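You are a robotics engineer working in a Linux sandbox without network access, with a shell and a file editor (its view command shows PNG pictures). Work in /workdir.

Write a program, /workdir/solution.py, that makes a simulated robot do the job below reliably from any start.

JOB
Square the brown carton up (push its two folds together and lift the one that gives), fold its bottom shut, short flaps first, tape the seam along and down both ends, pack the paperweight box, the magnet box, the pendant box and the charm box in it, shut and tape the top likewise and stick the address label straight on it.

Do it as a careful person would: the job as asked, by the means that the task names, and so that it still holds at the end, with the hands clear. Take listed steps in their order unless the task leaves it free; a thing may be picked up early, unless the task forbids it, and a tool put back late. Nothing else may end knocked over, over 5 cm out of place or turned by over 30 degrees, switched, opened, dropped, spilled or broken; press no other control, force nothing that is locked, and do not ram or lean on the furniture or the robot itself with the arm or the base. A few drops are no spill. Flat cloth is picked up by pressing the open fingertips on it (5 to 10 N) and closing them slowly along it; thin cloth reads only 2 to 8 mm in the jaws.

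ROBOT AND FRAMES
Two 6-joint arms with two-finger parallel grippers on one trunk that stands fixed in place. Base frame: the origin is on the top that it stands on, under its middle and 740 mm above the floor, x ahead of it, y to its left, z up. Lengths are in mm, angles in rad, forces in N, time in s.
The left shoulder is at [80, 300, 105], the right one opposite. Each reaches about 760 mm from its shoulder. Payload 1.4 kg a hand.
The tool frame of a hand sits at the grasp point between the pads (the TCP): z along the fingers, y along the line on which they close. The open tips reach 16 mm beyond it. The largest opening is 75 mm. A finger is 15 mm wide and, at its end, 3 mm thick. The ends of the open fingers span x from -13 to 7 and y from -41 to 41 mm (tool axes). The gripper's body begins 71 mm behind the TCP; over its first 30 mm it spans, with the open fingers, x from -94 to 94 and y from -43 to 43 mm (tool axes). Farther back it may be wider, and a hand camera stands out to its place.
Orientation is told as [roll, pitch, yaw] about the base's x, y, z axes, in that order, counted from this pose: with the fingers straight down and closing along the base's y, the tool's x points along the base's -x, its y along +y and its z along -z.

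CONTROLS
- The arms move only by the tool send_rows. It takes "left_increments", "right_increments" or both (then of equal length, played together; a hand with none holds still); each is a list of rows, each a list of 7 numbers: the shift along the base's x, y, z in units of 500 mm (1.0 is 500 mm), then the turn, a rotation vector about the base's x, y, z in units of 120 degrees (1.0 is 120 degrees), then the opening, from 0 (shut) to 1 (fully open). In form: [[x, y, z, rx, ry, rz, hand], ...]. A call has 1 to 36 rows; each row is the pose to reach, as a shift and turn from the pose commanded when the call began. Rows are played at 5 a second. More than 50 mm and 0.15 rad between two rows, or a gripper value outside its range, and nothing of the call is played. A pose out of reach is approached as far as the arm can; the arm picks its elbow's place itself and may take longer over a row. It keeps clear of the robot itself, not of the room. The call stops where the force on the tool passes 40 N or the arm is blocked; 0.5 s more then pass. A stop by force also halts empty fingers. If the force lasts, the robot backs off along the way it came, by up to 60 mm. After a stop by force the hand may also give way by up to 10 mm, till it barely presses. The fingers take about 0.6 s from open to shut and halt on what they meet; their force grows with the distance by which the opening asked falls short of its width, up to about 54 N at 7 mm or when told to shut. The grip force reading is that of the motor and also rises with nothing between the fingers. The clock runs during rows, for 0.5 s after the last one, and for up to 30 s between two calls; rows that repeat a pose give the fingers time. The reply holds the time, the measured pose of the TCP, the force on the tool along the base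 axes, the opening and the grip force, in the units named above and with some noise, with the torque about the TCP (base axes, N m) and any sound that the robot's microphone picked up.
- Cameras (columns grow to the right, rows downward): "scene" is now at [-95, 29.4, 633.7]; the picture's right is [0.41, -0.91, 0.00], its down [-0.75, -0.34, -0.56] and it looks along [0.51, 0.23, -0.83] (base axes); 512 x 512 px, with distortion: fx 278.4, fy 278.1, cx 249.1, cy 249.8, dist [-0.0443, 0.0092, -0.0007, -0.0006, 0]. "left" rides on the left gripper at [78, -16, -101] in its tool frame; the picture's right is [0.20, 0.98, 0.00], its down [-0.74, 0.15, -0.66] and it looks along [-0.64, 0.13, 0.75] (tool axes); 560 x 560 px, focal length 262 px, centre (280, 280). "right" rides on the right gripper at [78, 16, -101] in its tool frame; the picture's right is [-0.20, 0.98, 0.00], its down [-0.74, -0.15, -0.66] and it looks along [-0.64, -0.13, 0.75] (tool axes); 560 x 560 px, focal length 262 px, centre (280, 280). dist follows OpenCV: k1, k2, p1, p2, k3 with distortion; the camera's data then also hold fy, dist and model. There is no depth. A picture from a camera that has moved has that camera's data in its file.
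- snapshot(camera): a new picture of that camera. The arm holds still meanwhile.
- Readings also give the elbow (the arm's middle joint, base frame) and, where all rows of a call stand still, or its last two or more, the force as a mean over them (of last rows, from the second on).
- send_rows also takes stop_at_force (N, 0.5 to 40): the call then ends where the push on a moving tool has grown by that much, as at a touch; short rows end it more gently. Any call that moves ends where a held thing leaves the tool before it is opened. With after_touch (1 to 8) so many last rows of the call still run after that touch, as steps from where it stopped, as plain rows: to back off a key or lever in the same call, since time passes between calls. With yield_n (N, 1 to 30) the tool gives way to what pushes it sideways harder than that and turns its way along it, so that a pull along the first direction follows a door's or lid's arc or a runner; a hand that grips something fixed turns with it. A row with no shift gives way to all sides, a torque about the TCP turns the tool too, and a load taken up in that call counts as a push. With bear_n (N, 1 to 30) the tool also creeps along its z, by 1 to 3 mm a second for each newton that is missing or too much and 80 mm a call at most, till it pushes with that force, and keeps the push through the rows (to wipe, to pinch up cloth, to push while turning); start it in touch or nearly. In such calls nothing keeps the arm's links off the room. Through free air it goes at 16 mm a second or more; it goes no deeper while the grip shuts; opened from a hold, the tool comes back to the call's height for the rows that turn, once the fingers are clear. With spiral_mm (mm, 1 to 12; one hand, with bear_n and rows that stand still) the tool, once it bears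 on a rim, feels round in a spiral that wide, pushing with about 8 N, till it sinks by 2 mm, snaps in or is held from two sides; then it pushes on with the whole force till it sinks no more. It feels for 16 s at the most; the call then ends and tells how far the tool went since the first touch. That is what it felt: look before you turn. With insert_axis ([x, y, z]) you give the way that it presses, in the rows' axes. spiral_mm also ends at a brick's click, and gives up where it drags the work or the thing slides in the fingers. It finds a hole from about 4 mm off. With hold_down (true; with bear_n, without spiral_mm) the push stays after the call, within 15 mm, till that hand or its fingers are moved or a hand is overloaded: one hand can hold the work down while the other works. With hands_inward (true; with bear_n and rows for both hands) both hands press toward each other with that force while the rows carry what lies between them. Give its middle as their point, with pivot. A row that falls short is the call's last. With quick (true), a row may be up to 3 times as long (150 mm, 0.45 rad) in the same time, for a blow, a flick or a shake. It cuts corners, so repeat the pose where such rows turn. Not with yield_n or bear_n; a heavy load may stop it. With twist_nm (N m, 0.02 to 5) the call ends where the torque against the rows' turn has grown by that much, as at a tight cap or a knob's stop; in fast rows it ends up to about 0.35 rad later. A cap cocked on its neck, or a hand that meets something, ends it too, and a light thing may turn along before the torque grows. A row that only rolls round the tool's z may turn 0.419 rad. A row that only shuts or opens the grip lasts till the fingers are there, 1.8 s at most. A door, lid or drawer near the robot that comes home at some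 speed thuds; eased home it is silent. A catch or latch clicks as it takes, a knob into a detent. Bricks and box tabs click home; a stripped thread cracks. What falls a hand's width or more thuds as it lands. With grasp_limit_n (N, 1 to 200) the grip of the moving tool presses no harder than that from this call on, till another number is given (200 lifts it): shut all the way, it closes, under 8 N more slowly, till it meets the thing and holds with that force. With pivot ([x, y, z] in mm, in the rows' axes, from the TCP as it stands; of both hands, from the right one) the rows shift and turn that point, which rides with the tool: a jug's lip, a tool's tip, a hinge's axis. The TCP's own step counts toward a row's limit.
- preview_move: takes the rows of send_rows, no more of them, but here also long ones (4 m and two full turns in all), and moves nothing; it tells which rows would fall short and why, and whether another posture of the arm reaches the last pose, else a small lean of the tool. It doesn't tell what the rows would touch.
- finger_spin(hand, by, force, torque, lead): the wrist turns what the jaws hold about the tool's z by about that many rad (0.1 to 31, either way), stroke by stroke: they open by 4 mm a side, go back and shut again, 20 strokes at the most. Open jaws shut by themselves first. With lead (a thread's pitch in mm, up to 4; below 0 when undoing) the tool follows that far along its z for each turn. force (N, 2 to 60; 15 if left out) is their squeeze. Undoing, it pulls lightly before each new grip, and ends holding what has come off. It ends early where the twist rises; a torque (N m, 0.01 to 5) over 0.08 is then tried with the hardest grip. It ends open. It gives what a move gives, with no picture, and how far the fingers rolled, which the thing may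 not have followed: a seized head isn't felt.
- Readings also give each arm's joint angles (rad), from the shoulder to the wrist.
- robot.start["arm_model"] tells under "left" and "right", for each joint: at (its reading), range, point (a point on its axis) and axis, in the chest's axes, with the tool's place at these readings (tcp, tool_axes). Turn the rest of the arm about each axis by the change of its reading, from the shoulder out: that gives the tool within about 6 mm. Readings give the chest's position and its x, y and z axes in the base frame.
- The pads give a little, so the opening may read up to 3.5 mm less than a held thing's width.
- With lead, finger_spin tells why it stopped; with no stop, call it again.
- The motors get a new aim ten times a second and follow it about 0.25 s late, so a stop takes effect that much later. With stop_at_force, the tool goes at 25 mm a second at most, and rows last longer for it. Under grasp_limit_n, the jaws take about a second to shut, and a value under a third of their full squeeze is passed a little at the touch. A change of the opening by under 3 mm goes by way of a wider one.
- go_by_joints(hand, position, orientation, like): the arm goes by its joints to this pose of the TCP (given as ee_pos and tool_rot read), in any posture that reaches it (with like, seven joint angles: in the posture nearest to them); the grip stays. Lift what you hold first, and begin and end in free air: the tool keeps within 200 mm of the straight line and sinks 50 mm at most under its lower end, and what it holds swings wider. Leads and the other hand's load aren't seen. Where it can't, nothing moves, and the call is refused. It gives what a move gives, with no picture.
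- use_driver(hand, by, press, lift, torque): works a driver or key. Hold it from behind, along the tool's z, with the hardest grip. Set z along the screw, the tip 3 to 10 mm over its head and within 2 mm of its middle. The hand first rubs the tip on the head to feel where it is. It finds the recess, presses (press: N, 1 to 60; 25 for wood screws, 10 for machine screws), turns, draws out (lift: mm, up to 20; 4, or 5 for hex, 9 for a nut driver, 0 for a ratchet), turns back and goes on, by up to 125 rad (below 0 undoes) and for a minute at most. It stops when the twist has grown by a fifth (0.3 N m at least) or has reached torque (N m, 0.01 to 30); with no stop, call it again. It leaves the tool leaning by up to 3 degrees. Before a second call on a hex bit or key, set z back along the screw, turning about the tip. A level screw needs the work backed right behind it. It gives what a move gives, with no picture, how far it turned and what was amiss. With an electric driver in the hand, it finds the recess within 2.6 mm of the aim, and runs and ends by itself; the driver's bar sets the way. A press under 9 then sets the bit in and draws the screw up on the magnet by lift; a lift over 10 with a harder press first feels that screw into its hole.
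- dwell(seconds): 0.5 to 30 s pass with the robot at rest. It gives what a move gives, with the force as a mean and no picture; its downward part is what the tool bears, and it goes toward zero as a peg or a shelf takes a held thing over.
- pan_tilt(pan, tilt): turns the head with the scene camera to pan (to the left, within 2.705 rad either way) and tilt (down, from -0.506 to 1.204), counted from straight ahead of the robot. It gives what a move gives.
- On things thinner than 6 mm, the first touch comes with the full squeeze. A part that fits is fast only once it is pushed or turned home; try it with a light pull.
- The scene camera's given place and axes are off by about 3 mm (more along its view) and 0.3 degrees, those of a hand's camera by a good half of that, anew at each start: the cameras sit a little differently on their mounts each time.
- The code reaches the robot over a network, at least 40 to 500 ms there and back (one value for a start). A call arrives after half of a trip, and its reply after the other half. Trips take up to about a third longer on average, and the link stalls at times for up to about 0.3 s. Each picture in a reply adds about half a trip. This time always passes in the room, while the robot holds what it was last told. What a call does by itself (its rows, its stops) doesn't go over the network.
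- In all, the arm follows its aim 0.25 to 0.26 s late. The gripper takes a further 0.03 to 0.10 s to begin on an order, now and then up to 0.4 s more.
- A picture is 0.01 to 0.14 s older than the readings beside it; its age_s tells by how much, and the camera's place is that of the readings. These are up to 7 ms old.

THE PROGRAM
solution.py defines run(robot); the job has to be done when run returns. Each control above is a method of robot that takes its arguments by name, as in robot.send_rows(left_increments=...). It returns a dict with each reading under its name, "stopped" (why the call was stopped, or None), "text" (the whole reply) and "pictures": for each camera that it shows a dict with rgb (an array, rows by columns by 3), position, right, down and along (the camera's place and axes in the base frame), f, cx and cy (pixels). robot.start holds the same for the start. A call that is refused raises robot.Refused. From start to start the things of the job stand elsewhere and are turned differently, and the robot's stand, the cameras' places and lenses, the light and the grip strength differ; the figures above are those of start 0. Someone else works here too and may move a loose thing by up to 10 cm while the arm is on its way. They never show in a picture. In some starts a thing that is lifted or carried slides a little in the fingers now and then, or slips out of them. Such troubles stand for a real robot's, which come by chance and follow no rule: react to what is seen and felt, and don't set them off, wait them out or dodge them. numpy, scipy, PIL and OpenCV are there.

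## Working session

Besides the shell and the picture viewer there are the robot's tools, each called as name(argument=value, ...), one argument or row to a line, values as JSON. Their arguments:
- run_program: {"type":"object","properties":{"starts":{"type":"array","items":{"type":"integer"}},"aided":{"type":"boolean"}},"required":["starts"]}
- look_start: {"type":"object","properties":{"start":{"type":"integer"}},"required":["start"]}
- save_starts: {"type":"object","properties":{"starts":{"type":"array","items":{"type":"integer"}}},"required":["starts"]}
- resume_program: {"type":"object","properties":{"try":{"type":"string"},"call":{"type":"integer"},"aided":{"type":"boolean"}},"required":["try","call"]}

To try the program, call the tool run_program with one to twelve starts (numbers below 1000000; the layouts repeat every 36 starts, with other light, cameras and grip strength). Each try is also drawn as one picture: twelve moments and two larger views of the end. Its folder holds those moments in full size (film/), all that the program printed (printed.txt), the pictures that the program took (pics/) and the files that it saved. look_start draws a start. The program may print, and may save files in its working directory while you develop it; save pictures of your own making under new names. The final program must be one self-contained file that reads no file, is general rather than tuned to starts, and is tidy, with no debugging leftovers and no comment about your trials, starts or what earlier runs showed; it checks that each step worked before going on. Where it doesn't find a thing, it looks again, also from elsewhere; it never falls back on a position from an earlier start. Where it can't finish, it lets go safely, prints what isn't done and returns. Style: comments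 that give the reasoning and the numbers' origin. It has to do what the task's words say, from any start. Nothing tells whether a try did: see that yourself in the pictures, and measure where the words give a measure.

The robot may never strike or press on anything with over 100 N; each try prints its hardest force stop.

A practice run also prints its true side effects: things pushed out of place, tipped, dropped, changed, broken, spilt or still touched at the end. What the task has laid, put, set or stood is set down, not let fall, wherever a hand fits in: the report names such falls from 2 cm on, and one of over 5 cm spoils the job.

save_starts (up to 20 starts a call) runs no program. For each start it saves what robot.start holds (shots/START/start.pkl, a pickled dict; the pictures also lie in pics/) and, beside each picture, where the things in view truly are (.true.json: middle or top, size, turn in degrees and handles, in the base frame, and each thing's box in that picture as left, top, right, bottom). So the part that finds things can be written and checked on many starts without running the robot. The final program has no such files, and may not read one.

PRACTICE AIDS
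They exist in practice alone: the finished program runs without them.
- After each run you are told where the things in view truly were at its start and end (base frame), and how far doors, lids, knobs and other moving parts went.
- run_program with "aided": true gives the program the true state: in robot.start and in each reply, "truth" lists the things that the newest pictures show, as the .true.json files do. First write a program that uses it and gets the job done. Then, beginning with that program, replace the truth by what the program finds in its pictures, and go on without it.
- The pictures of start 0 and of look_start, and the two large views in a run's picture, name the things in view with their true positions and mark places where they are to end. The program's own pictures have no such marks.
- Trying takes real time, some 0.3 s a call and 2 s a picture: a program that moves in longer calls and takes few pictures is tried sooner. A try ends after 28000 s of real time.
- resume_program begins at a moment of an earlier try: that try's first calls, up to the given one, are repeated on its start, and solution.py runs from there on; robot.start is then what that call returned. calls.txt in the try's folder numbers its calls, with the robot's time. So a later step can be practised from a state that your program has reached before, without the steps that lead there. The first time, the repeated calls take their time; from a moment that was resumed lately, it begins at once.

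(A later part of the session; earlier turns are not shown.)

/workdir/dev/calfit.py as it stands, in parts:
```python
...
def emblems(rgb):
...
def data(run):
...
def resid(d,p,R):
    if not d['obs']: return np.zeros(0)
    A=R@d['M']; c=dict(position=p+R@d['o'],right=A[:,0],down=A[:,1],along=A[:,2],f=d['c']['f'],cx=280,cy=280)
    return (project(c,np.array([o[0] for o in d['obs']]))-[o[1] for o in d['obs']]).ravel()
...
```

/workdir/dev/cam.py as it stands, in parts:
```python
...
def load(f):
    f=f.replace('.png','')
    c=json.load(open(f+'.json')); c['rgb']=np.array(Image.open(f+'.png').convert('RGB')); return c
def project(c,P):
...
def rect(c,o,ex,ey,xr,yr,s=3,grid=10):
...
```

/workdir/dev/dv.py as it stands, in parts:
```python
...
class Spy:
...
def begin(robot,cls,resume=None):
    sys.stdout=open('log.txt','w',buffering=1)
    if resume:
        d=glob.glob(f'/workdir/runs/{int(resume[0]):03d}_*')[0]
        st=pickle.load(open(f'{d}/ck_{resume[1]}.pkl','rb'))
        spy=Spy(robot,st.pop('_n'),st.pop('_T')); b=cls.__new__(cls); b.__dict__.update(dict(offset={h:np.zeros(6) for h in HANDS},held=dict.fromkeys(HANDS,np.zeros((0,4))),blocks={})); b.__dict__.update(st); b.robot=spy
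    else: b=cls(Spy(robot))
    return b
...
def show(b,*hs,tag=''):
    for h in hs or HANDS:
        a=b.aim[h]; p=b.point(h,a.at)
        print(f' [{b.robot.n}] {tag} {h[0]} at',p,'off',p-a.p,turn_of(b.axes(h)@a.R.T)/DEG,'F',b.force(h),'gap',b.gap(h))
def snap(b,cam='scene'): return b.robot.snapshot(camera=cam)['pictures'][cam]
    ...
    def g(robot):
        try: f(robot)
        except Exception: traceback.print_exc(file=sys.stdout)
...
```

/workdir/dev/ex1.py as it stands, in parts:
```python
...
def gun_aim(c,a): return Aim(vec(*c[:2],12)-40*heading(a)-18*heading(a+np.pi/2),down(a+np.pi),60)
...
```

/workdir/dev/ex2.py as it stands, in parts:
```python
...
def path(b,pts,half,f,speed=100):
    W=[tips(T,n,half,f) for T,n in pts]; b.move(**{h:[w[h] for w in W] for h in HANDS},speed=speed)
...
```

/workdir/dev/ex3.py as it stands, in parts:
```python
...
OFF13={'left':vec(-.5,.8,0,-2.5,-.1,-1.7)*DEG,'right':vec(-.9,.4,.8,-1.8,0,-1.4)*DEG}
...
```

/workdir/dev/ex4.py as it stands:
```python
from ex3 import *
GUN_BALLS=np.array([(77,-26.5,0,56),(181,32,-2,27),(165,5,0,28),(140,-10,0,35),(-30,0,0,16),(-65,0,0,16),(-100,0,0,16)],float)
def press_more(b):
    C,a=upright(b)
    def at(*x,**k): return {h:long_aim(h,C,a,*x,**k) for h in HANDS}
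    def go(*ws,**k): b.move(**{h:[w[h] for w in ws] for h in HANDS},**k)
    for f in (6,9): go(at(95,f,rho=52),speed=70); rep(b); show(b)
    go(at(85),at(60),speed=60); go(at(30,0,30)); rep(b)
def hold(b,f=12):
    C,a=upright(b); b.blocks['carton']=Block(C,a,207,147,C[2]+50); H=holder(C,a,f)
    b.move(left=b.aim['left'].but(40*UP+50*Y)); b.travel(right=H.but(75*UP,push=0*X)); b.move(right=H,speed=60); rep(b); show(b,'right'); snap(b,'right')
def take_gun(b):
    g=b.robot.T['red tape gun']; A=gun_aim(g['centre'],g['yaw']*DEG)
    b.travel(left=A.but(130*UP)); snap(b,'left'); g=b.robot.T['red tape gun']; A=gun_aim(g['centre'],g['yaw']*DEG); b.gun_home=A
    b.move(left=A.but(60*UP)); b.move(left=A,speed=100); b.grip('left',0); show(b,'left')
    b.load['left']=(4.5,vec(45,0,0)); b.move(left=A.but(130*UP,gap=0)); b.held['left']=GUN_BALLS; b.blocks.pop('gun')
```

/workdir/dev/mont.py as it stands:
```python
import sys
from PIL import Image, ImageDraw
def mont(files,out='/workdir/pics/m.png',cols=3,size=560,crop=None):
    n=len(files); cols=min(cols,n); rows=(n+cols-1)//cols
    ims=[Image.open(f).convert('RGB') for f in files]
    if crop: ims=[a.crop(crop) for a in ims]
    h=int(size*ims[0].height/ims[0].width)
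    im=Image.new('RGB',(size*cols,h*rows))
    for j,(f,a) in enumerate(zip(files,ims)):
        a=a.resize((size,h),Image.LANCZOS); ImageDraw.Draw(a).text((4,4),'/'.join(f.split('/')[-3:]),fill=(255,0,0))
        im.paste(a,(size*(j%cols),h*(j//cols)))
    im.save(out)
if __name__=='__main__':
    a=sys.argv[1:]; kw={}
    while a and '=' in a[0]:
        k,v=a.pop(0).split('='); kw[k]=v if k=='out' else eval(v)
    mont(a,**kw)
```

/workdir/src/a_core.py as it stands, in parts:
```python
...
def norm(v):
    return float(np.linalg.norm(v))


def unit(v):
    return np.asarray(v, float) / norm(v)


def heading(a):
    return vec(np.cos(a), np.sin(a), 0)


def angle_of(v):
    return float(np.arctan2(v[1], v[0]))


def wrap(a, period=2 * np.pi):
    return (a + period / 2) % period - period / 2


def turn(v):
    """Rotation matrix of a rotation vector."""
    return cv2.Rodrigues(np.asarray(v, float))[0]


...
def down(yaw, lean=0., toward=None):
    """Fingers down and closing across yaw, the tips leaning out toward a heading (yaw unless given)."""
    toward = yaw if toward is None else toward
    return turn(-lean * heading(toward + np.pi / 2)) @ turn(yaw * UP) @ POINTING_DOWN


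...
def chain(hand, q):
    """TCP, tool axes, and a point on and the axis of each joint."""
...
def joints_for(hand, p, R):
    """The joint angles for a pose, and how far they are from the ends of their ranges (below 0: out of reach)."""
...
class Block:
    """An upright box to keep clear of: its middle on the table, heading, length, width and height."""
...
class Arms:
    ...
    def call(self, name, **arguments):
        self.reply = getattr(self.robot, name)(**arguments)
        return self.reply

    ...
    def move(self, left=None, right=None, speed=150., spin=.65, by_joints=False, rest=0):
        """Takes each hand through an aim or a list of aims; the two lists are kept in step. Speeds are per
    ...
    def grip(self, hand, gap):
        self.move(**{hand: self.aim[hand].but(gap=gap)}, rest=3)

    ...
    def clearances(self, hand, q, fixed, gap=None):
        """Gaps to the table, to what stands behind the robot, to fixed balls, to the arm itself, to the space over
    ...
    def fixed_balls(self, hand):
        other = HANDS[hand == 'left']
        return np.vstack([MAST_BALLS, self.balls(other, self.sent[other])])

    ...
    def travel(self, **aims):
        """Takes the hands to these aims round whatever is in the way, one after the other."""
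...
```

```bash
cd /workdir; ls runs/040_start13 runs/041_start13 | head -30; cat runs/041_start13/log.txt | head; cd dev; python3 calfit.py 041_start13; python3 - <<'E'
import sys; sys.argv=['x','041_start13']
from calfit import *
for d in data('041_start13'): print(d['h'],d['q']/DEG,len(d['obs']), d['p'])
E
cat /workdir/runs/046_start13/calls.txt | sed -n 145,152p; ls /workdir/runs/046_start13/pics/*left*
```

```text
runs/040_start13:
calls.txt
film
film.png
log.txt
pics
printed.txt
solution.py

runs/041_start13:
cal.pkl
cal2.pkl
calls.txt
film
film.png
log.txt
pics
printed.txt
solution.py
target [ 186.  -572.2   28. ]
left 0.05 left 0.01 left 0.01 left 0.02 left 0.02 left 0.02 left 0.01 left 0.01 left 0.01 left 0.02 left 0.02 left 0.01 left 0.02 left 0.01 left 0.01 left 0.01 left 0.02 left 0.01 left 0.02 left 0.03 left 0.01 left 29
right 0.02 right 0.01 right 0.01 right 0.02 right 0.01 right 0.01 right 0.01 right 0.01 right 0.01 right 0.02 right 0.01 right 0.01 right 0.01 right 0.01 right 0.01 right 0.02 right 0.02 right 0.01 right 0.01 right 0.02 right 0.02 right 0.02 right 0.01 right 0.01 right 0.02 right 0.02 right 0.01 right 0.01 right 0.01 right 0.04 right 30
041_start13 left off raw rms 5.7 [-0.5, 0.9, -0.2, -2.4, -0.1, -1.8] rms 1.1 90% 1.92 70
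041_start13 left off+mount raw rms 5.7 [-0.5, 0.8, 0.1, -2.6, -0.1, -1.7, 1.5, 1.1, 0.4, 0.2, -0.1, -0.2] rms 1.04 90% 1.54 70
041_start13 right off raw rms 7.2 [-1.0, 0.0, 0.9, -1.8, -0.1, -1.6] rms 1.56 90% 2.71 188
041_start13 right off+mount raw rms 7.2 [-0.9, 0.3, 1.0, -1.9, -0.0, -1.3, -1.2, 0.0, -2.6, -0.0, 0.1, -0.1] rms 1.29 90% 2.32 188
left [-49.7  57.3  41.9   5.5  80.2 -85.3] 3 [ 284.9 -230.2  248.8]
left [ -52.6   44.2   64.5   32.5   67.2 -100.5] 4 [ 243.3 -218.9  201.1]
left [ -60.    45.9   65.5    1.5   51.6 -109.7] 4 [ 224.3 -296.4  212.7]
left [-42.1  60.2  55.8 -35.5  69.9 -99.9] 0 [ 378.5 -218.   204.5]
left [-52.6  37.7  76.  -11.2  65.4 -64.7] 3 [ 248.8 -223.1  229.2]
left [-58.1  14.   96.6  14.6  33.8 -55.2] 2 [ 207.5 -169.5  199.5]
left [-66.9  12.2 114.3 -18.   37.5 -61.4] 0 [ 125.1 -188.2  187.2]
left [-66.5  12.3 109.  -24.3  31.4 -45.5] 2 [ 160.2 -213.7  231.9]
left [-63.6   6.  115.8 -15.2  46.  -17.1] 1 [ 143.8 -158.5  197.7]
left [-64.2  28.1  55.2  31.   28.7 -23.5] 2 [ 216.6 -242.6  302.5]
left [-63.1  57.   30.7  36.5  60.  -49.9] 2 [ 176.7 -284.3  222.6]
left [-60.3  52.1  33.6  53.2  63.1  -9. ] 1 [ 191.3 -234.8  208.5]
left [-61.3  32.4  50.2  48.   18.7  16.3] 2 [ 286.4 -200.5  234.3]
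left [-73.5  43.3  55.1  32.1  10.7  38.7] 0 [ 230.5 -290.1  137. ]
left [-67.7  36.2  61.3  36.   21.9  66. ] 0 [ 261.4 -255.8  165.4]
left [-56.6  44.6  44.3  34.5  21.4  92.2] 0 [ 403.6 -257.4  223.7]
left [-67.4  11.2  95.9   0.6  25.8  98.2] 4 [ 242.8 -226.2  281.1]
left [-51.6  25.6  73.8  20.1  51.7 100.8] 3 [ 334.4 -213.7  265.7]
left [-51.9  44.1  49.3  56.6  51.1  85.2] 0 [ 322.1 -199.6  153.4]
left [-62.2  25.2 112.  -30.8   9.   86.9] 0 [ 345.1 -202.4  134. ]
left [-72.5  32.5 110.7 -50.8  25.4 101.2] 2 [ 209.5 -281.3  165.5]
right [-55.1 -13.1  91.6  72.3  -4.7  16.3] 3 [ 234.7 -504.8  240.6]
right [-71.9 -20.  108.9  74.3   5.3  13.5] 3 [ 118.  -493.5  175.5]
right [-53.  -17.5 119.9  49.3   4.5  37.4] 3 [ 237.4 -512.7  133.7]
right [-78.2 -10.4  91.6  75.5  -2.9  67. ] 3 [ 165.7 -567.4  236.2]
right [-54.4  -4.4 102.1  68.5  10.4  79.3] 3 [ 245.4 -537.6  154.9]
right [-36.6 -12.3 101.7  72.4  14.6  96.6] 2 [ 292.6 -472.5  193.2]
right [-30.8  -4.3  98.1  64.2  26.   88.2] 3 [ 333.5 -501.8  186.6]
right [-34.4   0.5  90.6  70.1  27.5  99. ] 3 [ 329.4 -530.8  197.8]
right [-37.   -2.   92.1  80.   27.2 109.5] 3 [ 285.3 -518.9  193.5]
right [-66.6  -1.3  93.   75.1 -21.1 103.3] 3 [ 278.6 -553.3  216. ]
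right [-92.1  16.7  95.6  74.8 -34.4  79.8] 3 [ 178.  -619.2  136.3]
right [-103.5    8.5  105.1   68.8  -47.    66.1] 3 [ 138.5 -610.1  165.8]
right [-108.1    3.8  110.6   55.9  -46.5   60.1] 4 [ 109.2 -622.2  160. ]
right [-104.7  -12.3   96.6   66.9  -44.4   80.5] 3 [ 133.  -602.   301.4]
right [-95.  -19.6 116.4  61.8 -21.2 108.6] 4 [ 134.9 -580.5  190.6]
right [-80.1  16.3  86.8  66.   -8.8  51.5] 2 [ 181.1 -647.5  127.2]
right [-100.3   -8.7  100.1   80.5  -43.8   23.3] 4 [ 147.6 -531.4  234.3]
right [-88.4 -14.7 117.2  67.  -38.2   6.8] 3 [ 172.5 -495.8  160.1]
right [-87.5  11.1  94.4  80.4 -25.4  -3.5] 3 [ 140.1 -552.6  136.7]
right [-81.8 -21.5 116.7  74.6  -4.  -34. ] 2 [  72.6 -479.6  144.3]
right [-57.6 -20.8 119.1  71.8  14.3 -70.6] 3 [  99.6 -513.9  152.2]
right [-30.6   4.3 108.6  71.6  29.9 -86.3] 3 [ 231.1 -541.8  132.8]
right [-23.7  -5.1 102.2  79.6  48.6 -87. ] 3 [ 230.3 -542.5  246.4]
right [-25.  -15.3 105.8  78.5  27.  -64.2] 4 [ 209.  -491.8  213.4]
right [-42.3 -13.1 105.3  71.8  -3.1 -28.3] 3 [ 226.9 -467.7  170.5]
right [-90.3 -19.5 124.6  59.4 -45.9 -90. ] 4 [ 147.3 -543.8  135. ]
right [ -94.4  -10.1  103.7   70.6  -20.8 -100. ] 4 [  55.9 -596.5  176. ]
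right [ -92.1   -4.1   98.8   73.4  -23.  -100.1] 3 [  73.6 -608.7  171. ]
right [ -74.2   -2.6  102.1   75.3  -19.3 -103.6] 3 [ 153.5 -576.9  144.2]
right [-35.5 -15.5 115.9  49.9  34.8  45.7] 4 [ 254.2 -523.5  160.7]
145 190.0 s snapshot
146 190.3 s snapshot
147 193.6 s send_rows
148 193.8 s snapshot
149 195.2 s send_rows
150 196.8 s send_rows
151 198.5 s send_rows
152 200.4 s send_rows
/workdir/runs/046_start13/pics/185_left.json
/workdir/runs/046_start13/pics/185_left.png
/workdir/runs/046_start13/pics/196_left.json
/workdir/runs/046_start13/pics/196_left.png
```

```bash
cd /workdir; cat >> dev/dv.py <<'E'
def fixcam(c,h,off,q=None):
    """hand picture's camera corrected by joint offsets (tool pose recovered from the camera's own data)"""
    s=1 if h=='left' else -1
    M=np.column_stack([unit(vec(s*.2,.98,0)),unit(vec(-.74,s*.15,-.66)),unit(vec(-.64,s*.13,.75))]); M=Rotation.from_matrix(M).as_matrix()
    A=np.column_stack([c['right'],c['down'],c['along']]); R=A@M.T; o=vec(78,-16*s,-101); p=np.array(c['position'])-R@o
    q=joints_for(h,p,R)[0]; p2,R2=chain(h,q+off)[:2]; A2=R2@M
    return dict(c,position=p2+R2@o,right=A2[:,0],down=A2[:,1],along=A2[:,2])
E
cat > /tmp/t1.py <<'E'
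import sys; sys.path.insert(0,'/workdir/dev')
from ex4 import *
from cam import *
c=fixcam(load('/workdir/runs/046_start13/pics/185_left'),'left',OFF13['left'])
st=pickle.load(open(glob.glob('/workdir/runs/045_*/ck_pressed.pkl')[0],'rb')); g=st['_T']['red tape gun']; print(g)
st=pickle.load(open(glob.glob('/workdir/runs/046_*/ck_gun.pkl')[0],'rb')); print(st['gun_home'].p)
a=g['yaw']*DEG; o=vec(*g['centre'][:2],0)
ims=[rect(c,o+z*UP,heading(a),heading(a+np.pi/2),(-170,170),(-80,80),3) for z in (54,40)]
cv2.imwrite('/workdir/pics/m.png',np.vstack(ims)[...,::-1])
E
python3 /tmp/t1.py
```

```text
{'name': 'red tape gun', 'centre': [229.0, 491.0, 29.0], 'size': [307.0, 125.0, 58.0], 'yaw': -178.0, 'tilt': 0, 'foot_top_z': [0.0, 58.0], 'handles': [[322.0, 511.0, 29.0]]}
[268.3 510.4  12. ]
```

View /workdir/pics/m.png

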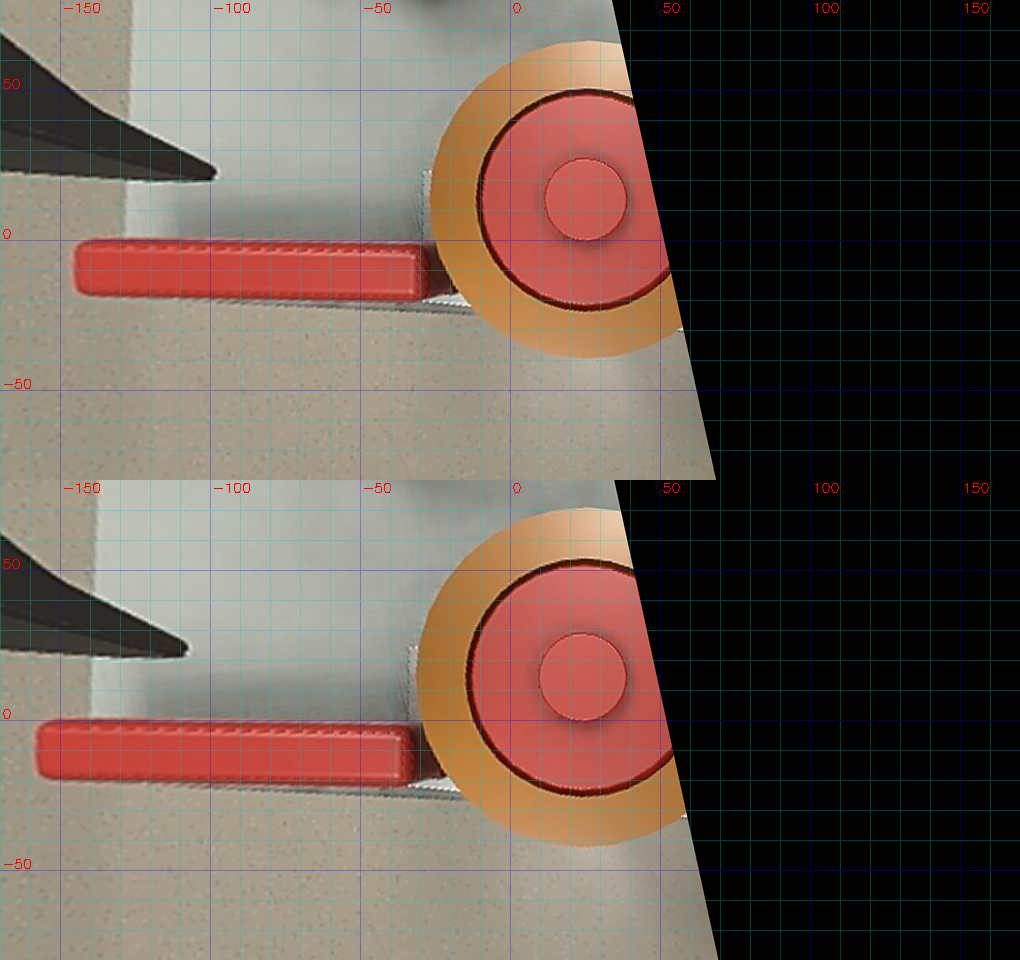

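```bash
cd /workdir; cat > dev/calgun.py <<'E'
from ex4 import *
def wander(b,h,name,n,seed):
    r=np.random.default_rng(seed); Q=[]; s=1 if h=='left' else -1; fixed=b.fixed_balls(h)
    while len(Q)<n:
        q=r.uniform(LOW+.15,HIGH-.15); q[0]=s*r.uniform(-1.5,1.2); q[1]=r.uniform(-.6,1.); q[2]=r.uniform(.6,2.4); q[4]*=.7
        pitch=q[1:4].sum()
        if not 1.1<pitch<3.3: continue
        if b.clearances(h,q,fixed).min()>35 and chain(h,q)[0][0]<520: Q.append(q)
    D=[]
    while Q:
        Q.sort(key=lambda q:np.abs((q-b.sent[h])*vec(1.5,1.5,1.5,1,1,.7)).max()); q=Q.pop(0)
        try: b.travel(**{h:Aim(*chain(h,q)[:2],at=0*X)})
        except Trouble as e: print(e); continue
        b.move(**{h:b.aim[h]}); rep={k:v for k,v in b.reply.items() if k not in('pictures','truth','text')}; snap(b,h)
        D.append(dict(h=h,name=name,reply=rep,truth=b.robot.fresh.get(name),sent=b.sent[h],gap=b.gap(h)))
    return D
def collect(b):
    T=b.robot.T; b.blocks['all']=Block((300,0),0,360,1700,80)
    b.travel(left=Aim([200,620,400],down(1.1,1.3)),right=Aim([200,-620,400],down(-1.1,1.3))); b.call('pan_tilt',pan=.7,tilt=1.); snap(b)
    g=T['red tape gun']; A=gun_aim(g['centre'],g['yaw']*DEG)
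    b.travel(left=A.but(130*UP)); b.move(left=A.but(60*UP)); b.move(left=A,speed=100); b.grip('left',0); show(b,'left')
    b.load['left']=(4.5,vec(45,0,0)); b.move(left=A.but(130*UP,gap=0)); b.held['left']=GUN_BALLS
    D=wander(b,'left','red tape gun',45,1)
    pickle.dump(D,open('cal.pkl','wb'))
E
cat > solution.py <<'E'
import sys; sys.path.insert(0,'/workdir/dev')
from calgun import *
@guard
def run(robot):
    b=begin(robot,Arms); collect(b)
E
```

```text
(no output)
```

run_program(
  starts=[13,0,2],
  aided=true,
)

```text
start 13: the program ran to its end; ended at 202 s after 144 calls; force stops 0; side effects: order gun is still touched; picture: runs/048_start13/film.png
truly, at the start (base frame, mm): brown carton middle [247.0, -187.0, 2.0], turned 98.0 degrees; paperweight box middle [182.0, -502.0, 28.0], turned -129.0 degrees; brown carton inside top [292.0, -181.0, 74.0], turned 98.0 degrees; magnet box middle [115.0, -576.0, 28.0], turned -137.0 degrees; pendant box middle [257.0, -568.0, 28.0], turned -134.0 degrees; charm box middle [190.0, -643.0, 28.0], turned -126.0 degrees; address label middle [277.0, 312.0, 75.0], turned 121.0 degrees; brown carton left bottom flap middle [333.0, -205.0, 8.0], turned to 0.0 degrees (shut 90.0, open 0.0); label feeder middle [254.0, 299.0, 38.0], turned 121.0 degrees; brown carton front bottom flap middle [333.0, -175.0, 2.0], turned to 0.0 degrees (shut 90.0, open 0.0); brown carton left wall middle [252.0, -217.0, 8.0], turned to 2.0 degrees (shut 90.0, open 0.0); brown carton left top flap middle [170.0, -229.0, 8.0], turned to 0.0 degrees (shut 90.0, open 0.0); brown carton front top flap middle [162.0, -199.0, 2.0], turned to 0.0 degrees (shut 90.0, open 0.0); red tape gun middle [208.0, 115.0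, 29.0], turned -175.0 degrees; brown carton back bottom flap middle [313.0, -37.0, 11.0], turned to 0.0 degrees (shut 90.0, open 0.0); brown carton back wall middle [228.0, -49.0, 11.0], turned to 178.0 degrees (shut 90.0, open 0.0)
truly, at the end (base frame, mm): brown carton inside top [293.0, -187.0, 74.0], turned 98.0 degrees; address label middle [277.0, 312.0, 75.0], turned 121.0 degrees; red tape gun middle [115.0, 862.0, 338.0], turned -152.0 degrees
truly, parts that move: brown carton left bottom flap turns from 90 (shut) to 0 (open) degrees: 0 at the start, 0 to 0 on the way, 0 at the end; brown carton front bottom flap turns from 90 (shut) to 0 (open) degrees: 0 at the start, 0 to 0 on the way, 0 at the end; brown carton left wall turns from 90 (shut) to 0 (open) degrees: 2 at the start, 2 to 2 on the way, 2 at the end; brown carton left top flap turns from 90 (shut) to 0 (open) degrees: 0 at the start, 0 to 0 on the way, 0 at the end; brown carton front top flap turns from 90 (shut) to 0 (open) degrees: 0 at the start, 0 to 0 on the way, 0 at the end; brown carton back bottom flap turns from 90 (shut) to 0 (open) degrees: 0 at the start, 0 to 0 on the way, 0 at the end; brown carton back wall turns from 90 (shut) to 0 (open) degrees: 178 at the start, 178 to 178 on the way, 178 at the end; brown carton back top flap turns from 90 (shut) to 0 (open) degrees: 0 at the start, 0 to 0 on the way, 0 at the end

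start 0: the program ran to its end; ended at 191 s after 144 calls; force stops 0; side effects: order gun is still touched; picture: runs/048_start0/film.png
truly, at the start (base frame, mm): paperweight box middle [282.0, -10.0, 28.0], turned -160.0 degrees; brown carton inside top [254.0, 231.0, 74.0], turned 99.0 degrees; magnet box middle [186.0, -39.0, 28.0], turned -168.0 degrees; pendant box middle [310.0, -106.0, 28.0], turned -165.0 degrees; charm box middle [214.0, -135.0, 28.0], turned -157.0 degrees; address label middle [318.0, 682.0, 75.0], turned 81.0 degrees; brown carton front bottom flap middle [295.0, 237.0, 2.0], turned to 0.0 degrees (shut 90.0, open 0.0); brown carton left bottom flap middle [296.0, 207.0, 8.0], turned to 0.0 degrees (shut 90.0, open 0.0); brown carton back bottom flap middle [274.0, 375.0, 11.0], turned to 0.0 degrees (shut 90.0, open 0.0); brown carton left wall middle [214.0, 194.0, 8.0], turned to 2.0 degrees (shut 90.0, open 0.0); brown carton back wall middle [189.0, 362.0, 11.0], turned to 178.0 degrees (shut 90.0, open 0.0); goods board middle [248.0, -72.0, 4.0], turned -163.0 degrees; brown carton left top flap middle [133.0, 182.0, 8.0], turned to 0.0 degrees (shut 90.0, open 0.0); brown carton front top flap middle [124.0, 211.0, 2.0], turned to 0.0 degrees (shut 90.0, open 0.0); brown carton back top flap middle [103.0, 349.0, 11.0], turned to 0.0 degrees (shut 90.0, open 0.0); red tape gun middle [175.0, 523.0, 29.0], turned 176.0 degrees
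truly, at the end (base frame, mm): paperweight box middle [282.0, -10.0, 28.0], turned -160.0 degrees; brown carton inside top [254.0, 231.0, 74.0], turned 99.0 degrees; magnet box middle [186.0, -39.0, 28.0], turned -168.0 degrees; pendant box middle [310.0, -106.0, 28.0], turned -165.0 degrees; charm box middle [214.0, -135.0, 28.0], turned -157.0 degrees; address label middle [318.0, 682.0, 75.0], turned 81.0 degrees; red tape gun middle [134.0, 857.0, 335.0], turned -155.0 degrees; label feeder middle [292.0, 686.0, 38.0], turned 81.0 degrees
truly, parts that move: brown carton front bottom flap turns from 90 (shut) to 0 (open) degrees: 0 at the start, 0 to 0 on the way, 0 at the end; brown carton left bottom flap turns from 90 (shut) to 0 (open) degrees: 0 at the start, 0 to 0 on the way, 0 at the end; brown carton back bottom flap turns from 90 (shut) to 0 (open) degrees: 0 at the start, 0 to 0 on the way, 0 at the end; brown carton left wall turns from 90 (shut) to 0 (open) degrees: 2 at the start, 2 to 2 on the way, 2 at the end; brown carton back wall turns from 90 (shut) to 0 (open) degrees: 178 at the start, 178 to 178 on the way, 178 at the end; brown carton left top flap turns from 90 (shut) to 0 (open) degrees: 0 at the start, 0 to 0 on the way, 0 at the end; brown carton front top flap turns from 90 (shut) to 0 (open) degrees: 0 at the start, 0 to 0 on the way, 0 at the end; brown carton back top flap turns from 90 (shut) to 0 (open) degrees: 0 at the start, 0 to 0 on the way, 0 at the end

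start 2: the program ran to its end; ended at 37 s after 24 calls; force stops 0; side effects: order gun is still touched; picture: runs/048_start2/film.png
truly, at the start (base frame, mm): paperweight box middle [362.0, -132.0, 28.0], turned 105.0 degrees; brown carton inside top [346.0, 175.0, 74.0], turned 94.0 degrees; magnet box middle [340.0, -35.0, 28.0], turned 97.0 degrees; pendant box middle [264.0, -154.0, 28.0], turned 100.0 degrees; charm box middle [242.0, -56.0, 28.0], turned 108.0 degrees; address label middle [319.0, 660.0, 75.0], turned 121.0 degrees; brown carton back bottom flap middle [378.0, 317.0, 11.0], turned to 0.0 degrees (shut 90.0, open 0.0); brown carton back wall middle [292.0, 312.0, 11.0], turned to 178.0 degrees (shut 90.0, open 0.0); brown carton front bottom flap middle [388.0, 178.0, 2.0], turned to 0.0 degrees (shut 90.0, open 0.0); brown carton left bottom flap middle [386.0, 147.0, 8.0], turned to 0.0 degrees (shut 90.0, open 0.0); brown carton left wall middle [303.0, 142.0, 8.0], turned to 2.0 degrees (shut 90.0, open 0.0); brown carton back top flap middle [206.0, 306.0, 11.0], turned to 0.0 degrees (shut 90.0, open 0.0); goods board middle [302.0, -94.0, 4.0], turned 102.0 degrees; brown carton front top flap middle [215.0, 166.0, 2.0], turned to 0.0 degrees (shut 90.0, open 0.0); brown carton left top flap middle [221.0, 136.0, 8.0], turned to 0.0 degrees (shut 90.0, open 0.0); red tape gun middle [224.0, 468.0, 29.0], turned -176.0 degrees
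truly, at the end (base frame, mm): paperweight box middle [362.0, -132.0, 28.0], turned 105.0 degrees; brown carton inside top [347.0, 174.0, 74.0], turned 94.0 degrees; magnet box middle [340.0, -35.0, 28.0], turned 97.0 degrees; pendant box middle [264.0, -154.0, 28.0], turned 100.0 degrees; charm box middle [242.0, -56.0, 28.0], turned 108.0 degrees; address label middle [319.0, 660.0, 75.0], turned 121.0 degrees; red tape gun middle [380.0, 94.0, 583.0], turned 15.0 degrees
truly, parts that move: brown carton back bottom flap turns from 90 (shut) to 0 (open) degrees: 0 at the start, 0 to 0 on the way, 0 at the end; brown carton back wall turns from 90 (shut) to 0 (open) degrees: 178 at the start, 178 to 178 on the way, 178 at the end; brown carton front bottom flap turns from 90 (shut) to 0 (open) degrees: 0 at the start, 0 to 0 on the way, 0 at the end; brown carton left bottom flap turns from 90 (shut) to 0 (open) degrees: 0 at the start, 0 to 0 on the way, 0 at the end; brown carton left wall turns from 90 (shut) to 0 (open) degrees: 2 at the start, 2 to 2 on the way, 2 at the end; brown carton back top flap turns from 90 (shut) to 0 (open) degrees: 0 at the start, 0 to 0 on the way, 0 at the end; brown carton front top flap turns from 90 (shut) to 0 (open) degrees: 0 at the start, 0 to 0 on the way, 0 at the end; brown carton left top flap turns from 90 (shut) to 0 (open) degrees: 0 at the start, 0 to 0 on the way, 0 at the end
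```

```bash
cd /workdir; tail -8 runs/048_start2/log.txt | cut -c1-400; cat runs/048_start13/log.txt | cut -c1-200| head -20; cat > dev/gunfit.py <<'E'
from dv import *
def grav(h,q,load=0):
    p,R,P,A=chain(h,q); M=[(p+R@vec(-30,0,-95),8.,6),(P[4],4.,5),((P[3]+P[4])/2,4.,4),((P[2]+P[3])/2,10.,3),((P[1]+P[2])/2,14.,2),(p+R@vec(45,0,0),load,6)]; t=np.zeros(6)
    for c,w,n in M: t[:n]+=np.cross(A[:n],c-P[:n])@(-w*UP)
    return t/1000
def gdata(run):
    D=[d for d in pickle.load(open(f'/workdir/runs/{run}/cal.pkl','rb')) if d['truth']]; last=None
    for d in D:
        h=d['h']; r=d['reply']; R=Rotation.from_euler('xyz',r[h+'_tool_rot']).as_matrix()@POINTING_DOWN; d['q']=joints_for(h,np.array(r[h+'_ee_pos']),R)[0]; d['t']=grav(h,d['q'],4.8)
        d['dir']=np.sign(d['q']-last) if last is not None else np.zeros(6); last=d['q']
    return D
def res(d,dq,g):
    p,R=chain(d['h'],d['q']+dq*DEG)[:2]; t=d['truth']; G=R@turn(g[3:6]*DEG)@np.diag([1.,-1,-1]); c=p+R@(vec(40,-17,0)+g[:3])
    return np.r_[c-t['centre'],c+G@vec(-93.6,-16.7,0)-t['handles'][0],2*(np.arccos(G[2,2])/DEG-t['tilt']),2*wrap(angle_of(G[:,0])-t['yaw']*DEG)/DEG*np.hypot(*G[:2,0])]
if __name__=='__main__':
  for run in sys.argv[1:]:
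    D=gdata(run); print(run,len(D),[d['gap'] for d in D][::8])
    for name,ex in dict(off=lambda d:np.zeros((6,0)),compl=lambda d:np.diag(d['t']),backl=lambda d:np.diag(np.tanh(d['t']/.05)),dir=lambda d:np.diag(d['dir']),scale=lambda d:np.diag(d['q']-[0,0,1.8,.5,0,0]),
                        cd=lambda d:np.c_[np.diag(d['t']),np.diag(d['dir'])]).items():
        n=ex(D[0]).shape[1]
        f=lambda x:np.concatenate([res(d,x[:6]+ex(d)@x[12:],x[6:12]) for d in D]+[x*.05])
        r=optimize.least_squares(f,np.zeros(12+n)); e=f(r.x)[:-len(r.x)].reshape(-1,8)
        print(' ',name,'rms',e.std(0).round(1),'off',r.x[:6].round(1),'grip',r.x[6:12].round(1),r.x[12:].round(2).tolist())
E
cd dev; python3 gunfit.py 048_start13 048_start0
```

```text
    b.move(**{h:b.aim[h]}); rep={k:v for k,v in b.reply.items() if k not in('pictures','truth','text')}; snap(b,h)
    ~~~~~~^^^^^^^^^^^^^^^^
  File "/workdir/src/a_core.py", line 250, in move
    self.play({h: r + r[-1:] * rest for h, r in rows.items()})
    ~~~~~~~~~^^^^^^^^^^^^^^^^^^^^^^^^^^^^^^^^^^^^^^^^^^^^^^^^^
  File "/workdir/src/a_core.py", line 275, in play
    raise Trouble(f'a move ended early ({why})')
dv.Trouble: a move ended early (stopped in row 1 (left hand): the arm was blocked; the commanded pose is now the measured one)
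 [8]  l at [247.5 136.   15.5] off [ 1.2 -0.5  3.5] [-0.2 -0.2 -0. ] F [ 1.2 -0.3  3. ] gap 21.9
048_start13 45 [21.9, 21.9, 21.9, 21.9, 21.9, 21.9]
  off rms [4.  8.6 4.3 3.9 9.1 4.2 1.8 2.1] off [ 0.  -1.1  0.8 -1.9  0.2 -1.9] grip [-0.8 -1.1 -5.4 -0.1  4.3  0.1] []
  compl rms [4.3 8.8 2.7 4.1 9.3 2.7 1.7 2.1] off [ 0.  -2.5  0.9 -2.3  0.3 -1.6] grip [-0.3 -1.  -4.2 -0.1  4.5  0. ] [-0.0, 0.14, 0.04, 0.06, 0.47, 1.56]
  backl rms [4.2 8.4 4.3 4.  9.  4.2 1.9 2.2] off [ 0.  -0.5  0.3 -9.2  0.1 -1.7] grip [-0.4 -1.2 -5.4 -0.1  4.4  0. ] [0.0, -0.53, 0.33, 7.39, 0.56, 0.66]
  dir rms [4.3 8.6 4.  4.1 9.3 3.9 1.9 2.3] off [-0.  -1.   0.7 -1.9  0.1 -1.9] grip [-0.4 -1.1 -6.2 -0.1  4.4 -0. ] [0.31, 0.14, 0.15, 0.14, -0.32, 0.34]
  scale rms [3.8 4.3 2.6 3.7 4.6 2.7 1.8 3. ] off [-0.1 -1.2  1.2 -2.  -0.3 -1.3] grip [ 0.1 -0.6 -4.4 -0.   4.5 -0.4] [1.94, 1.66, 0.57, 0.51, 0.74, -0.11]
  cd rms [4.4 8.8 2.6 4.2 9.4 2.7 1.8 2.3] off [-0.1 -2.6  1.1 -2.4  0.1 -1.5] grip [ 0.3 -0.9 -5.  -0.2  4.6 -0.2] [0.0, 0.17, 0.0, 0.11, 0.89, 1.63, 0.34, -0.11, -0.0, 0.08, -0.44, 0.17]
048_start0 45 [21.5, 21.5, 21.5, 21.5, 21.5, 21.5]
  off rms [1.6 0.9 1.9 1.6 0.9 1.8 1.  0.7] off [-0.3  0.5  0.3  0.6 -0.5  0.9] grip [ 2.6  0.1 -0.6 -0.3  0.5  0. ] []
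  compl rms [1.2 1.1 1.7 1.3 1.  1.6 0.9 0.7] off [-0.3  0.2 -0.2  0.1 -0.4  1. ] grip [ 2.8  0.1 -0.1 -0.3  0.5  0. ] [-0.0, 0.03, 0.07, 0.24, 0.33, 0.39]
  backl rms [1.5 0.9 1.9 1.6 0.8 1.8 1.  0.6] off [-0.3  0.2  0.1 -2.2 -0.5  0.9] grip [ 2.7  0.1 -0.6 -0.3  0.5  0. ] [-0.0, 0.25, 0.13, 2.86, 0.16, 0.15]
  dir rms [1.5 0.8 1.9 1.5 0.7 1.8 1.  0.7] off [-0.3  0.4  0.3  0.6 -0.5  0.9] grip [ 2.4  0.1 -0.2 -0.3  0.4  0. ] [-0.11, -0.01, 0.03, -0.09, 0.01, -0.11]
  scale rms [1.4 1.  1.8 1.4 1.  1.7 0.9 0.7] off [-0.3  0.3  0.5  0.6 -0.5  0.9] grip [ 2.7  0.1  0.3 -0.3  0.5 -0. ] [-0.04, 0.29, 0.08, -0.27, -0.26, -0.07]
  cd rms [1.1 1.  1.6 1.1 0.9 1.5 0.9 0.6] off [-0.2 -0.  -0.   0.  -0.4  1. ] grip [ 2.5  0.1  0.4 -0.3  0.5  0. ] [-0.0, 0.04, 0.06, 0.26, 0.21, 0.33, -0.11, -0.06, -0.01, -0.07, -0.04, -0.12]
```

```bash
cd /workdir/dev; cat > /tmp/t2.py <<'E'
import sys; sys.path.insert(0,'/workdir/dev')
from gunfit import *
D=gdata('048_start13')
f=lambda x:np.concatenate([res(d,x[:6],x[6:12])+np.r_[x[12:15],x[12:15],0,0] for d in D]+[x*.05])
r=optimize.least_squares(f,np.zeros(15)); print(r.x.round(1)); e=f(r.x)[:-15].reshape(-1,8); print(e.std(0))
for d,ee in list(zip(D,e))[::3]: print((d['q']/DEG).round(),ee)
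for s in (13,0,3,10):
    st=pickle.load(open(f'/workdir/shots/{s}/start.pkl','rb')); print(s,st['chest position'] if 'chest position' in st else [k for k in st], st['arm_model']['left']['joints'][0] if 'joints' in st['arm_model']['left'] else st['arm_model']['left'])
E
python3 /tmp/t2.py | cut -c1-420
```

```text
[  0.    1.1  -0.9  -2.7  -0.2  -1.2   0.3  -0.6  -2.5   0.    4.4  -0.4 -19.6   0.8   0.2]
[2.2 1.9 2.8 2.2 1.7 2.9 1.8 2.1]
[-29. -22.  82.  51.  12.   3.] [-1.8  0.1  0.6 -0.1 -0.4 -0.8 -2.7  1.6]
[-38.  -3.  55.  44. -13.  78.] [ 0.1  2.  -2.1  1.1  1.6 -2.  -0.9  2.7]
[-56.  10.  74.  70.  35. 104.] [-2.8 -2.6  1.4 -3.5 -1.8  1.6  1.4  0.9]
[-62.  11.  50.  10. -38.  98.] [ 0.9  3.2 -2.7  3.6  2.7 -1.3 -0.4  2. ]
[-34.  11.  54.  76. -22. -51.] [-3.8 -2.5 -2.4 -2.  -2.5 -4.  -3.4 -0.9]
[ -28.  -10.  104.   17.  -31. -108.] [-1.2 -1.2 -0.1 -0.6 -1.3 -0.8  0.6 -0.6]
[-20. -23. 133. -48. -17.  10.] [-1.9  0.7 -3.   0.1 -0.1 -2.  -3.6 -0.6]
[ 55. -30. 124. -29.   6. -61.] [ 0.2 -1.2  0.3  1.8 -0.6  2.5 -0.4 -1.5]
[ 57.  22.  47.  59.  -9. -91.] [-0.5  1.1 -0.3 -1.5  0.6  2.7  2.2  0.6]
[36. 11. 58. 27. 24. 16.] [ 1.1  0.2 -1.2  0.  -2.3 -2.1  1.4 -2.1]
[ 17. -20. 112.  45.  -4.  84.] [-0.4  1.4 -0.4 -2.1 -0.2 -0.4 -1.1 -0.5]
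[ 63.  31.  90. -35.  -2. 105.] [-0.8  0.9  5.3 -1.8 -0.3  2.7  1.3 -2.1]
[-53.   4. 109. -38.  52. -22.] [-1.8 -3.1  4.4 -0.2 -0.6  4.3  3.1  2.9]
[-65.  -4.  54.  49.  21. -65.] [ 3.7 -0.9  5.   4.3  1.4  3.4  3.2  3.7]
[ -39.   33.   51.  -16.   44. -106.] [ 2.   1.4 -0.5  1.9  3.3 -0.9  2.5  1.8]
13 [0.0, 0.0, 104.9] {'at': [0.0089, 0.43947, 0.0, 1.33622, 1.39888, 1.56207, 0.011], 'range': [[-2.58309, 3.01942], [-1.53589, 2.05949], [0.0, 0.0], [0.03491, 3.05433], [-1.53589, 1.53589], [0.03491, 3.10669], [-2.05949, 2.05949]], 'point': [[60.0, 300.0, -40.9], [80.0, 299.8, 0.0], [80.0, 299.8, 0.0], [192.3, 298.8, 238.9], [444.4, 296.6, 247.8], [481.4, 296.3, 172.5], [440.8, 296.3, 138.6]], 'axis': [[0.0, 0.0, -1
0 [0.2, 0.1, 105.2] {'at': [0.0082, 0.44139, 0.0, 1.33727, 1.37602, 1.56207, 0.0103], 'range': [[-2.58309, 3.01942], [-1.53589, 2.05949], [0.0, 0.0], [0.03491, 3.05433], [-1.53589, 1.53589], [0.03491, 3.10669], [-2.05949, 2.05949]], 'point': [[60.0, 300.0, -40.9], [80.0, 299.8, 0.0], [80.0, 299.8, 0.0], [192.8, 298.9, 238.7], [444.9, 296.8, 246.8], [483.4, 296.5, 172.3], [443.4, 296.5, 137.5]], 'axis': [[0.0, 0.0, -1
3 [0.0, -0.3, 105.1] {'at': [0.0082, 0.4407, 0.0, 1.36153, 1.35019, 1.56364, 0.011], 'range': [[-2.58309, 3.01942], [-1.53589, 2.05949], [0.0, 0.0], [0.03491, 3.05433], [-1.53589, 1.53589], [0.03491, 3.10669], [-2.05949, 2.05949]], 'point': [[60.0, 300.0, -40.9], [80.0, 299.8, 0.0], [80.0, 299.8, 0.0], [192.6, 298.9, 238.8], [444.8, 296.8, 241.0], [483.5, 296.5, 166.6], [443.7, 296.6, 131.7]], 'axis': [[0.0, 0.0, -1.
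10 [-0.1, -0.1, 105.0] {'at': [0.0103, 0.44419, 0.0, 1.3179, 1.39207, 1.56242, 0.011], 'range': [[-2.58309, 3.01942], [-1.53589, 2.05949], [0.0, 0.0], [0.03491, 3.05433], [-1.53589, 1.53589], [0.03491, 3.10669], [-2.05949, 2.05949]], 'point': [[60.0, 300.0, -40.9], [80.0, 299.8, 0.0], [80.0, 299.8, 0.0], [193.4, 298.6, 238.4], [445.4, 296.0, 250.7], [483.9, 295.6, 176.3], [444.0, 295.8, 141.5]], 'axis': [[0.0, 0.0, -
```

```bash
cd /workdir/dev; cat > /tmp/t2.py <<'E'
import sys; sys.path.insert(0,'/workdir/dev')
from gunfit import *
from cam import *
D=gdata('048_start13'); off=vec(0,1.1,-.9,-2.7,-.2,-1.2)
for d in D[::3]:
    p,R=chain('left',d['q']+off*DEG)[:2]; e=np.array(d['truth']['centre'])-p-R@vec(40,-17,-2.5); print((d['q']/DEG).round(),'world',e,'tool',e@R,d['reply']['time'])
E
python3 /tmp/t2.py | cut -c1-420; cd ..; python3 - <<'E'
import sys,glob; sys.path.insert(0,'dev')
from mont import mont
f=sorted(glob.glob('runs/048_start13/pics/*left.png')); g=sorted(glob.glob('runs/048_start0/pics/*left.png'))
mont([f[1],f[20],f[-1],g[1]],size=380,cols=4)
E
```

```text
[-29. -22.  82.  51.  12.   3.] world [-18.3   0.4  -0.4] tool [  5.2 -11.7 -13.1] 24.1
[-38.  -3.  55.  44. -13.  78.] world [-19.8  -0.8   1.9] tool [ -9.1  -1.5 -17.6] 35.5
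[-56.  10.  74.  70.  35. 104.] world [-16.5   3.9  -1.5] tool [-14.4  -8.7   2.6] 46.0
[-62.  11.  50.  10. -38.  98.] world [-20.3  -2.    2.5] tool [-10.3   6.3 -16.5] 57.6
[-34.  11.  54.  76. -22. -51.] world [-15.6   2.7   2.8] tool [  6.7   6.2 -13.3] 68.2
[ -28.  -10.  104.   17.  -31. -108.] world [-18.2   2.    1.3] tool [ -3.9   3.  -17.7] 78.5
[-20. -23. 133. -48. -17.  10.] world [-17.6  -0.5   3.3] tool [-11.3  -0.7 -13.9] 89.9
[ 55. -30. 124. -29.   6. -61.] world [-19.7   1.4   0.6] tool [-16.6   2.9 -10.3] 100.9
[ 57.  22.  47.  59.  -9. -91.] world [-18.8   0.1   1.3] tool [-17.4   4.   -6.2] 112.1
[36. 11. 58. 27. 24. 16.] world [-20.7   0.1   1.3] tool [  0.8   4.3 -20.2] 122.0
[ 17. -20. 112.  45.  -4.  84.] world [-19.7  -0.4   0.3] tool [  8.  -12.2 -13.3] 133.3
[ 63.  31.  90. -35.  -2. 105.] world [-19.4   0.2  -5.4] tool [16.1 -8.3 -8.7] 146.2
[-53.   4. 109. -38.  52. -22.] world [-18.4   4.1  -4. ] tool [  7.2 -17.9   0.4] 160.3
[-65.  -4.  54.  49.  21. -65.] world [-23.7   1.7  -4. ] tool [23.5 -4.4 -2.8] 173.2
[ -39.   33.   51.  -16.   44. -106.] world [-21.9  -0.3   1.6] tool [21.9 -1.9 -0.8] 185.4
```

View /workdir/pics/m.png

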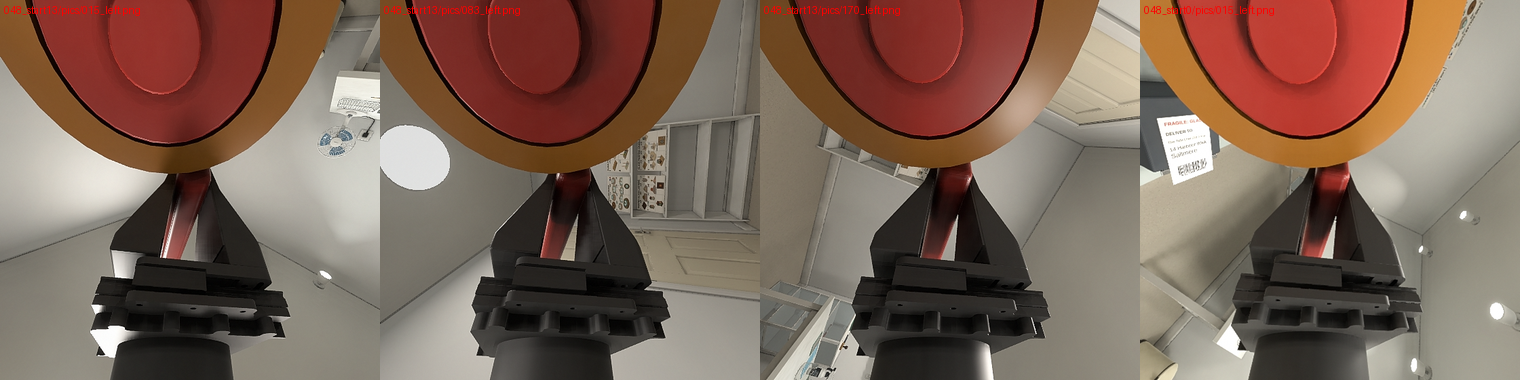

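```bash
cd /workdir/dev; cat > /tmp/t2.py <<'E'
import sys; sys.path.insert(0,'/workdir/dev'); sys.argv=['x']
from calfit import *
import json
from cam import load
for run in ('041_start13','039_start0','039_start2','039_start8'):
  D=data(run)
  for h in HANDS:
    E=[d for d in D if d['h']==h]
    def f(x):
        e=[]
        for d in E:
            p,R=chain(h,d['q']+x[:6]*DEG)[:2]; e.append(resid(d,p+R@x[6:9]+x[12:15],R@turn(x[9:12]*DEG)))
        return np.concatenate(e+[x[:6]*.1,x[6:9]*.4,x[9:12]*3,x[12:]*.02])
    r=optimize.least_squares(f,np.zeros(15),loss='soft_l1'); e=f(r.x)[:-15]; print(run,h,r.x.round(1).tolist(),e.std().round(2))
for s in range(40):
    c=load(f'/workdir/shots/{s}/pics/000_scene'); T={t['name']:t for t in json.load(open(f'/workdir/shots/{s}/pics/000_scene.true.json'))} if 0 else None
    J=json.load(open(f'/workdir/shots/{s}/pics/000_scene.true.json')); J=J if isinstance(J,list) else J.get('things',J); T={t['name']:t for t in J}
    out=[]
    hsv=cv2.cvtColor(c['rgb'].astype(np.float32)/255,cv2.COLOR_RGB2HSV)
    for k,px in emblems(c['rgb']).items():
        if k in T:
            P=vec(*T[k]['centre'][:2],48); u=px.mean(0)+.5
            g=lambda d:project(c,(P+[*d,0])[None])[0]-u
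            d=optimize.least_squares(g,[0,0]).x
            if norm(d)<50: out.append(d)
    print(s,np.mean(out,0) if out else None,len(out),end=' | ')
E
python3 /tmp/t2.py | cut -c1-2420
```

```text
041_start13 left [0.5, 1.1, -0.2, -2.8, 0.1, -1.8, 1.1, -0.5, 1.9, 0.0, -0.0, 0.0, -12.7, 3.7, 0.7] 0.98
041_start13 right [-0.2, 0.7, -0.0, -1.5, 0.0, -1.0, -0.3, 0.0, 0.2, -0.0, -0.0, -0.0, -5.5, 2.0, 0.0] 0.99
039_start0 left [-0.4, -0.1, 0.8, 0.5, -0.3, 1.4, 2.8, -0.3, -4.9, 0.0, -0.2, 0.0, 7.4, -0.0, -1.4] 0.74
039_start0 right [-0.1, -0.3, 0.2, -0.3, 0.8, -1.8, -3.1, 0.1, -1.0, 0.1, -0.2, -0.0, -1.7, 3.3, -2.8] 0.78
039_start2 left [-0.6, 0.4, -0.2, 3.3, -1.7, -0.0, 0.8, -0.5, -2.9, -0.1, -0.3, 0.0, 11.9, -0.0, -2.3] 0.84
039_start2 right [-0.4, -0.2, 0.5, -2.3, -2.0, 1.0, 1.0, 0.8, 0.2, 0.2, -0.1, -0.0, -7.0, -3.8, 1.1] 0.87
039_start8 left [-0.3, 1.0, -0.5, 0.7, -0.1, -4.4, 0.4, 0.4, -1.7, -0.1, -0.4, -0.0, 5.2, 3.4, -0.2] 0.86
039_start8 right [-0.5, 0.2, 0.2, 0.0, -2.1, -1.4, 1.3, 0.8, -0.8, -0.1, -0.3, -0.0, 1.6, -2.5, -1.5] 0.95
0 [-1.1  0.4] 4 | 1 [-1.8  1.5] 2 | 2 [1.5 7.4] 4 | 3 [-5.9 10.5] 1 | 4 [1.3 2.4] 2 | 5 [1.1 3.6] 2 | 6 [6.7 2.3] 3 | 7 [-4.   0.6] 3 | 8 [-0.5 -1.3] 3 | 9 [0.9 1.1] 2 | 10 [-3.5  2.9] 2 | 11 [ 4.9 -1.5] 3 | 12 [ 1. -1.] 4 | 13 [  2.7 -11.6] 3 | 14 [ 2.9 -1. ] 4 | 15 [-2.7 -3.2] 4 | 16 [  1.7 -11.4] 1 | 17 [-3.7 -4.4] 4 | 18 [2.8 0.3] 3 | 19 [ 0.9 -2. ] 4 | 20 [-0.4  5. ] 4 | 21 [ 3.4 -4. ] 2 | 22 [1.7 6.7] 1 | 23 [2.  3.3] 4 | 24 [-6.1  6.7] 3 | 25 [ 3.2 -3.1] 4 | 26 [4.2 0.4] 4 | 27 [0.9 1.4] 2 | 28 [0.3 0.1] 1 | 29 None 0 | 30 [-1.   1.8] 4 | 31 [-3.1  5.4] 4 | 32 None 0 | 33 [-1.8  3.5] 3 | 34 [-3.5  1.2] 4 | 35 [4.  3.2] 2 | 36 [3.6 1.7] 4 | 37 [ 2.6 -3.6] 4 | 38 [ 5.2 -4.2] 4 | 39 [-1.4  1.3] 3 | 
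```

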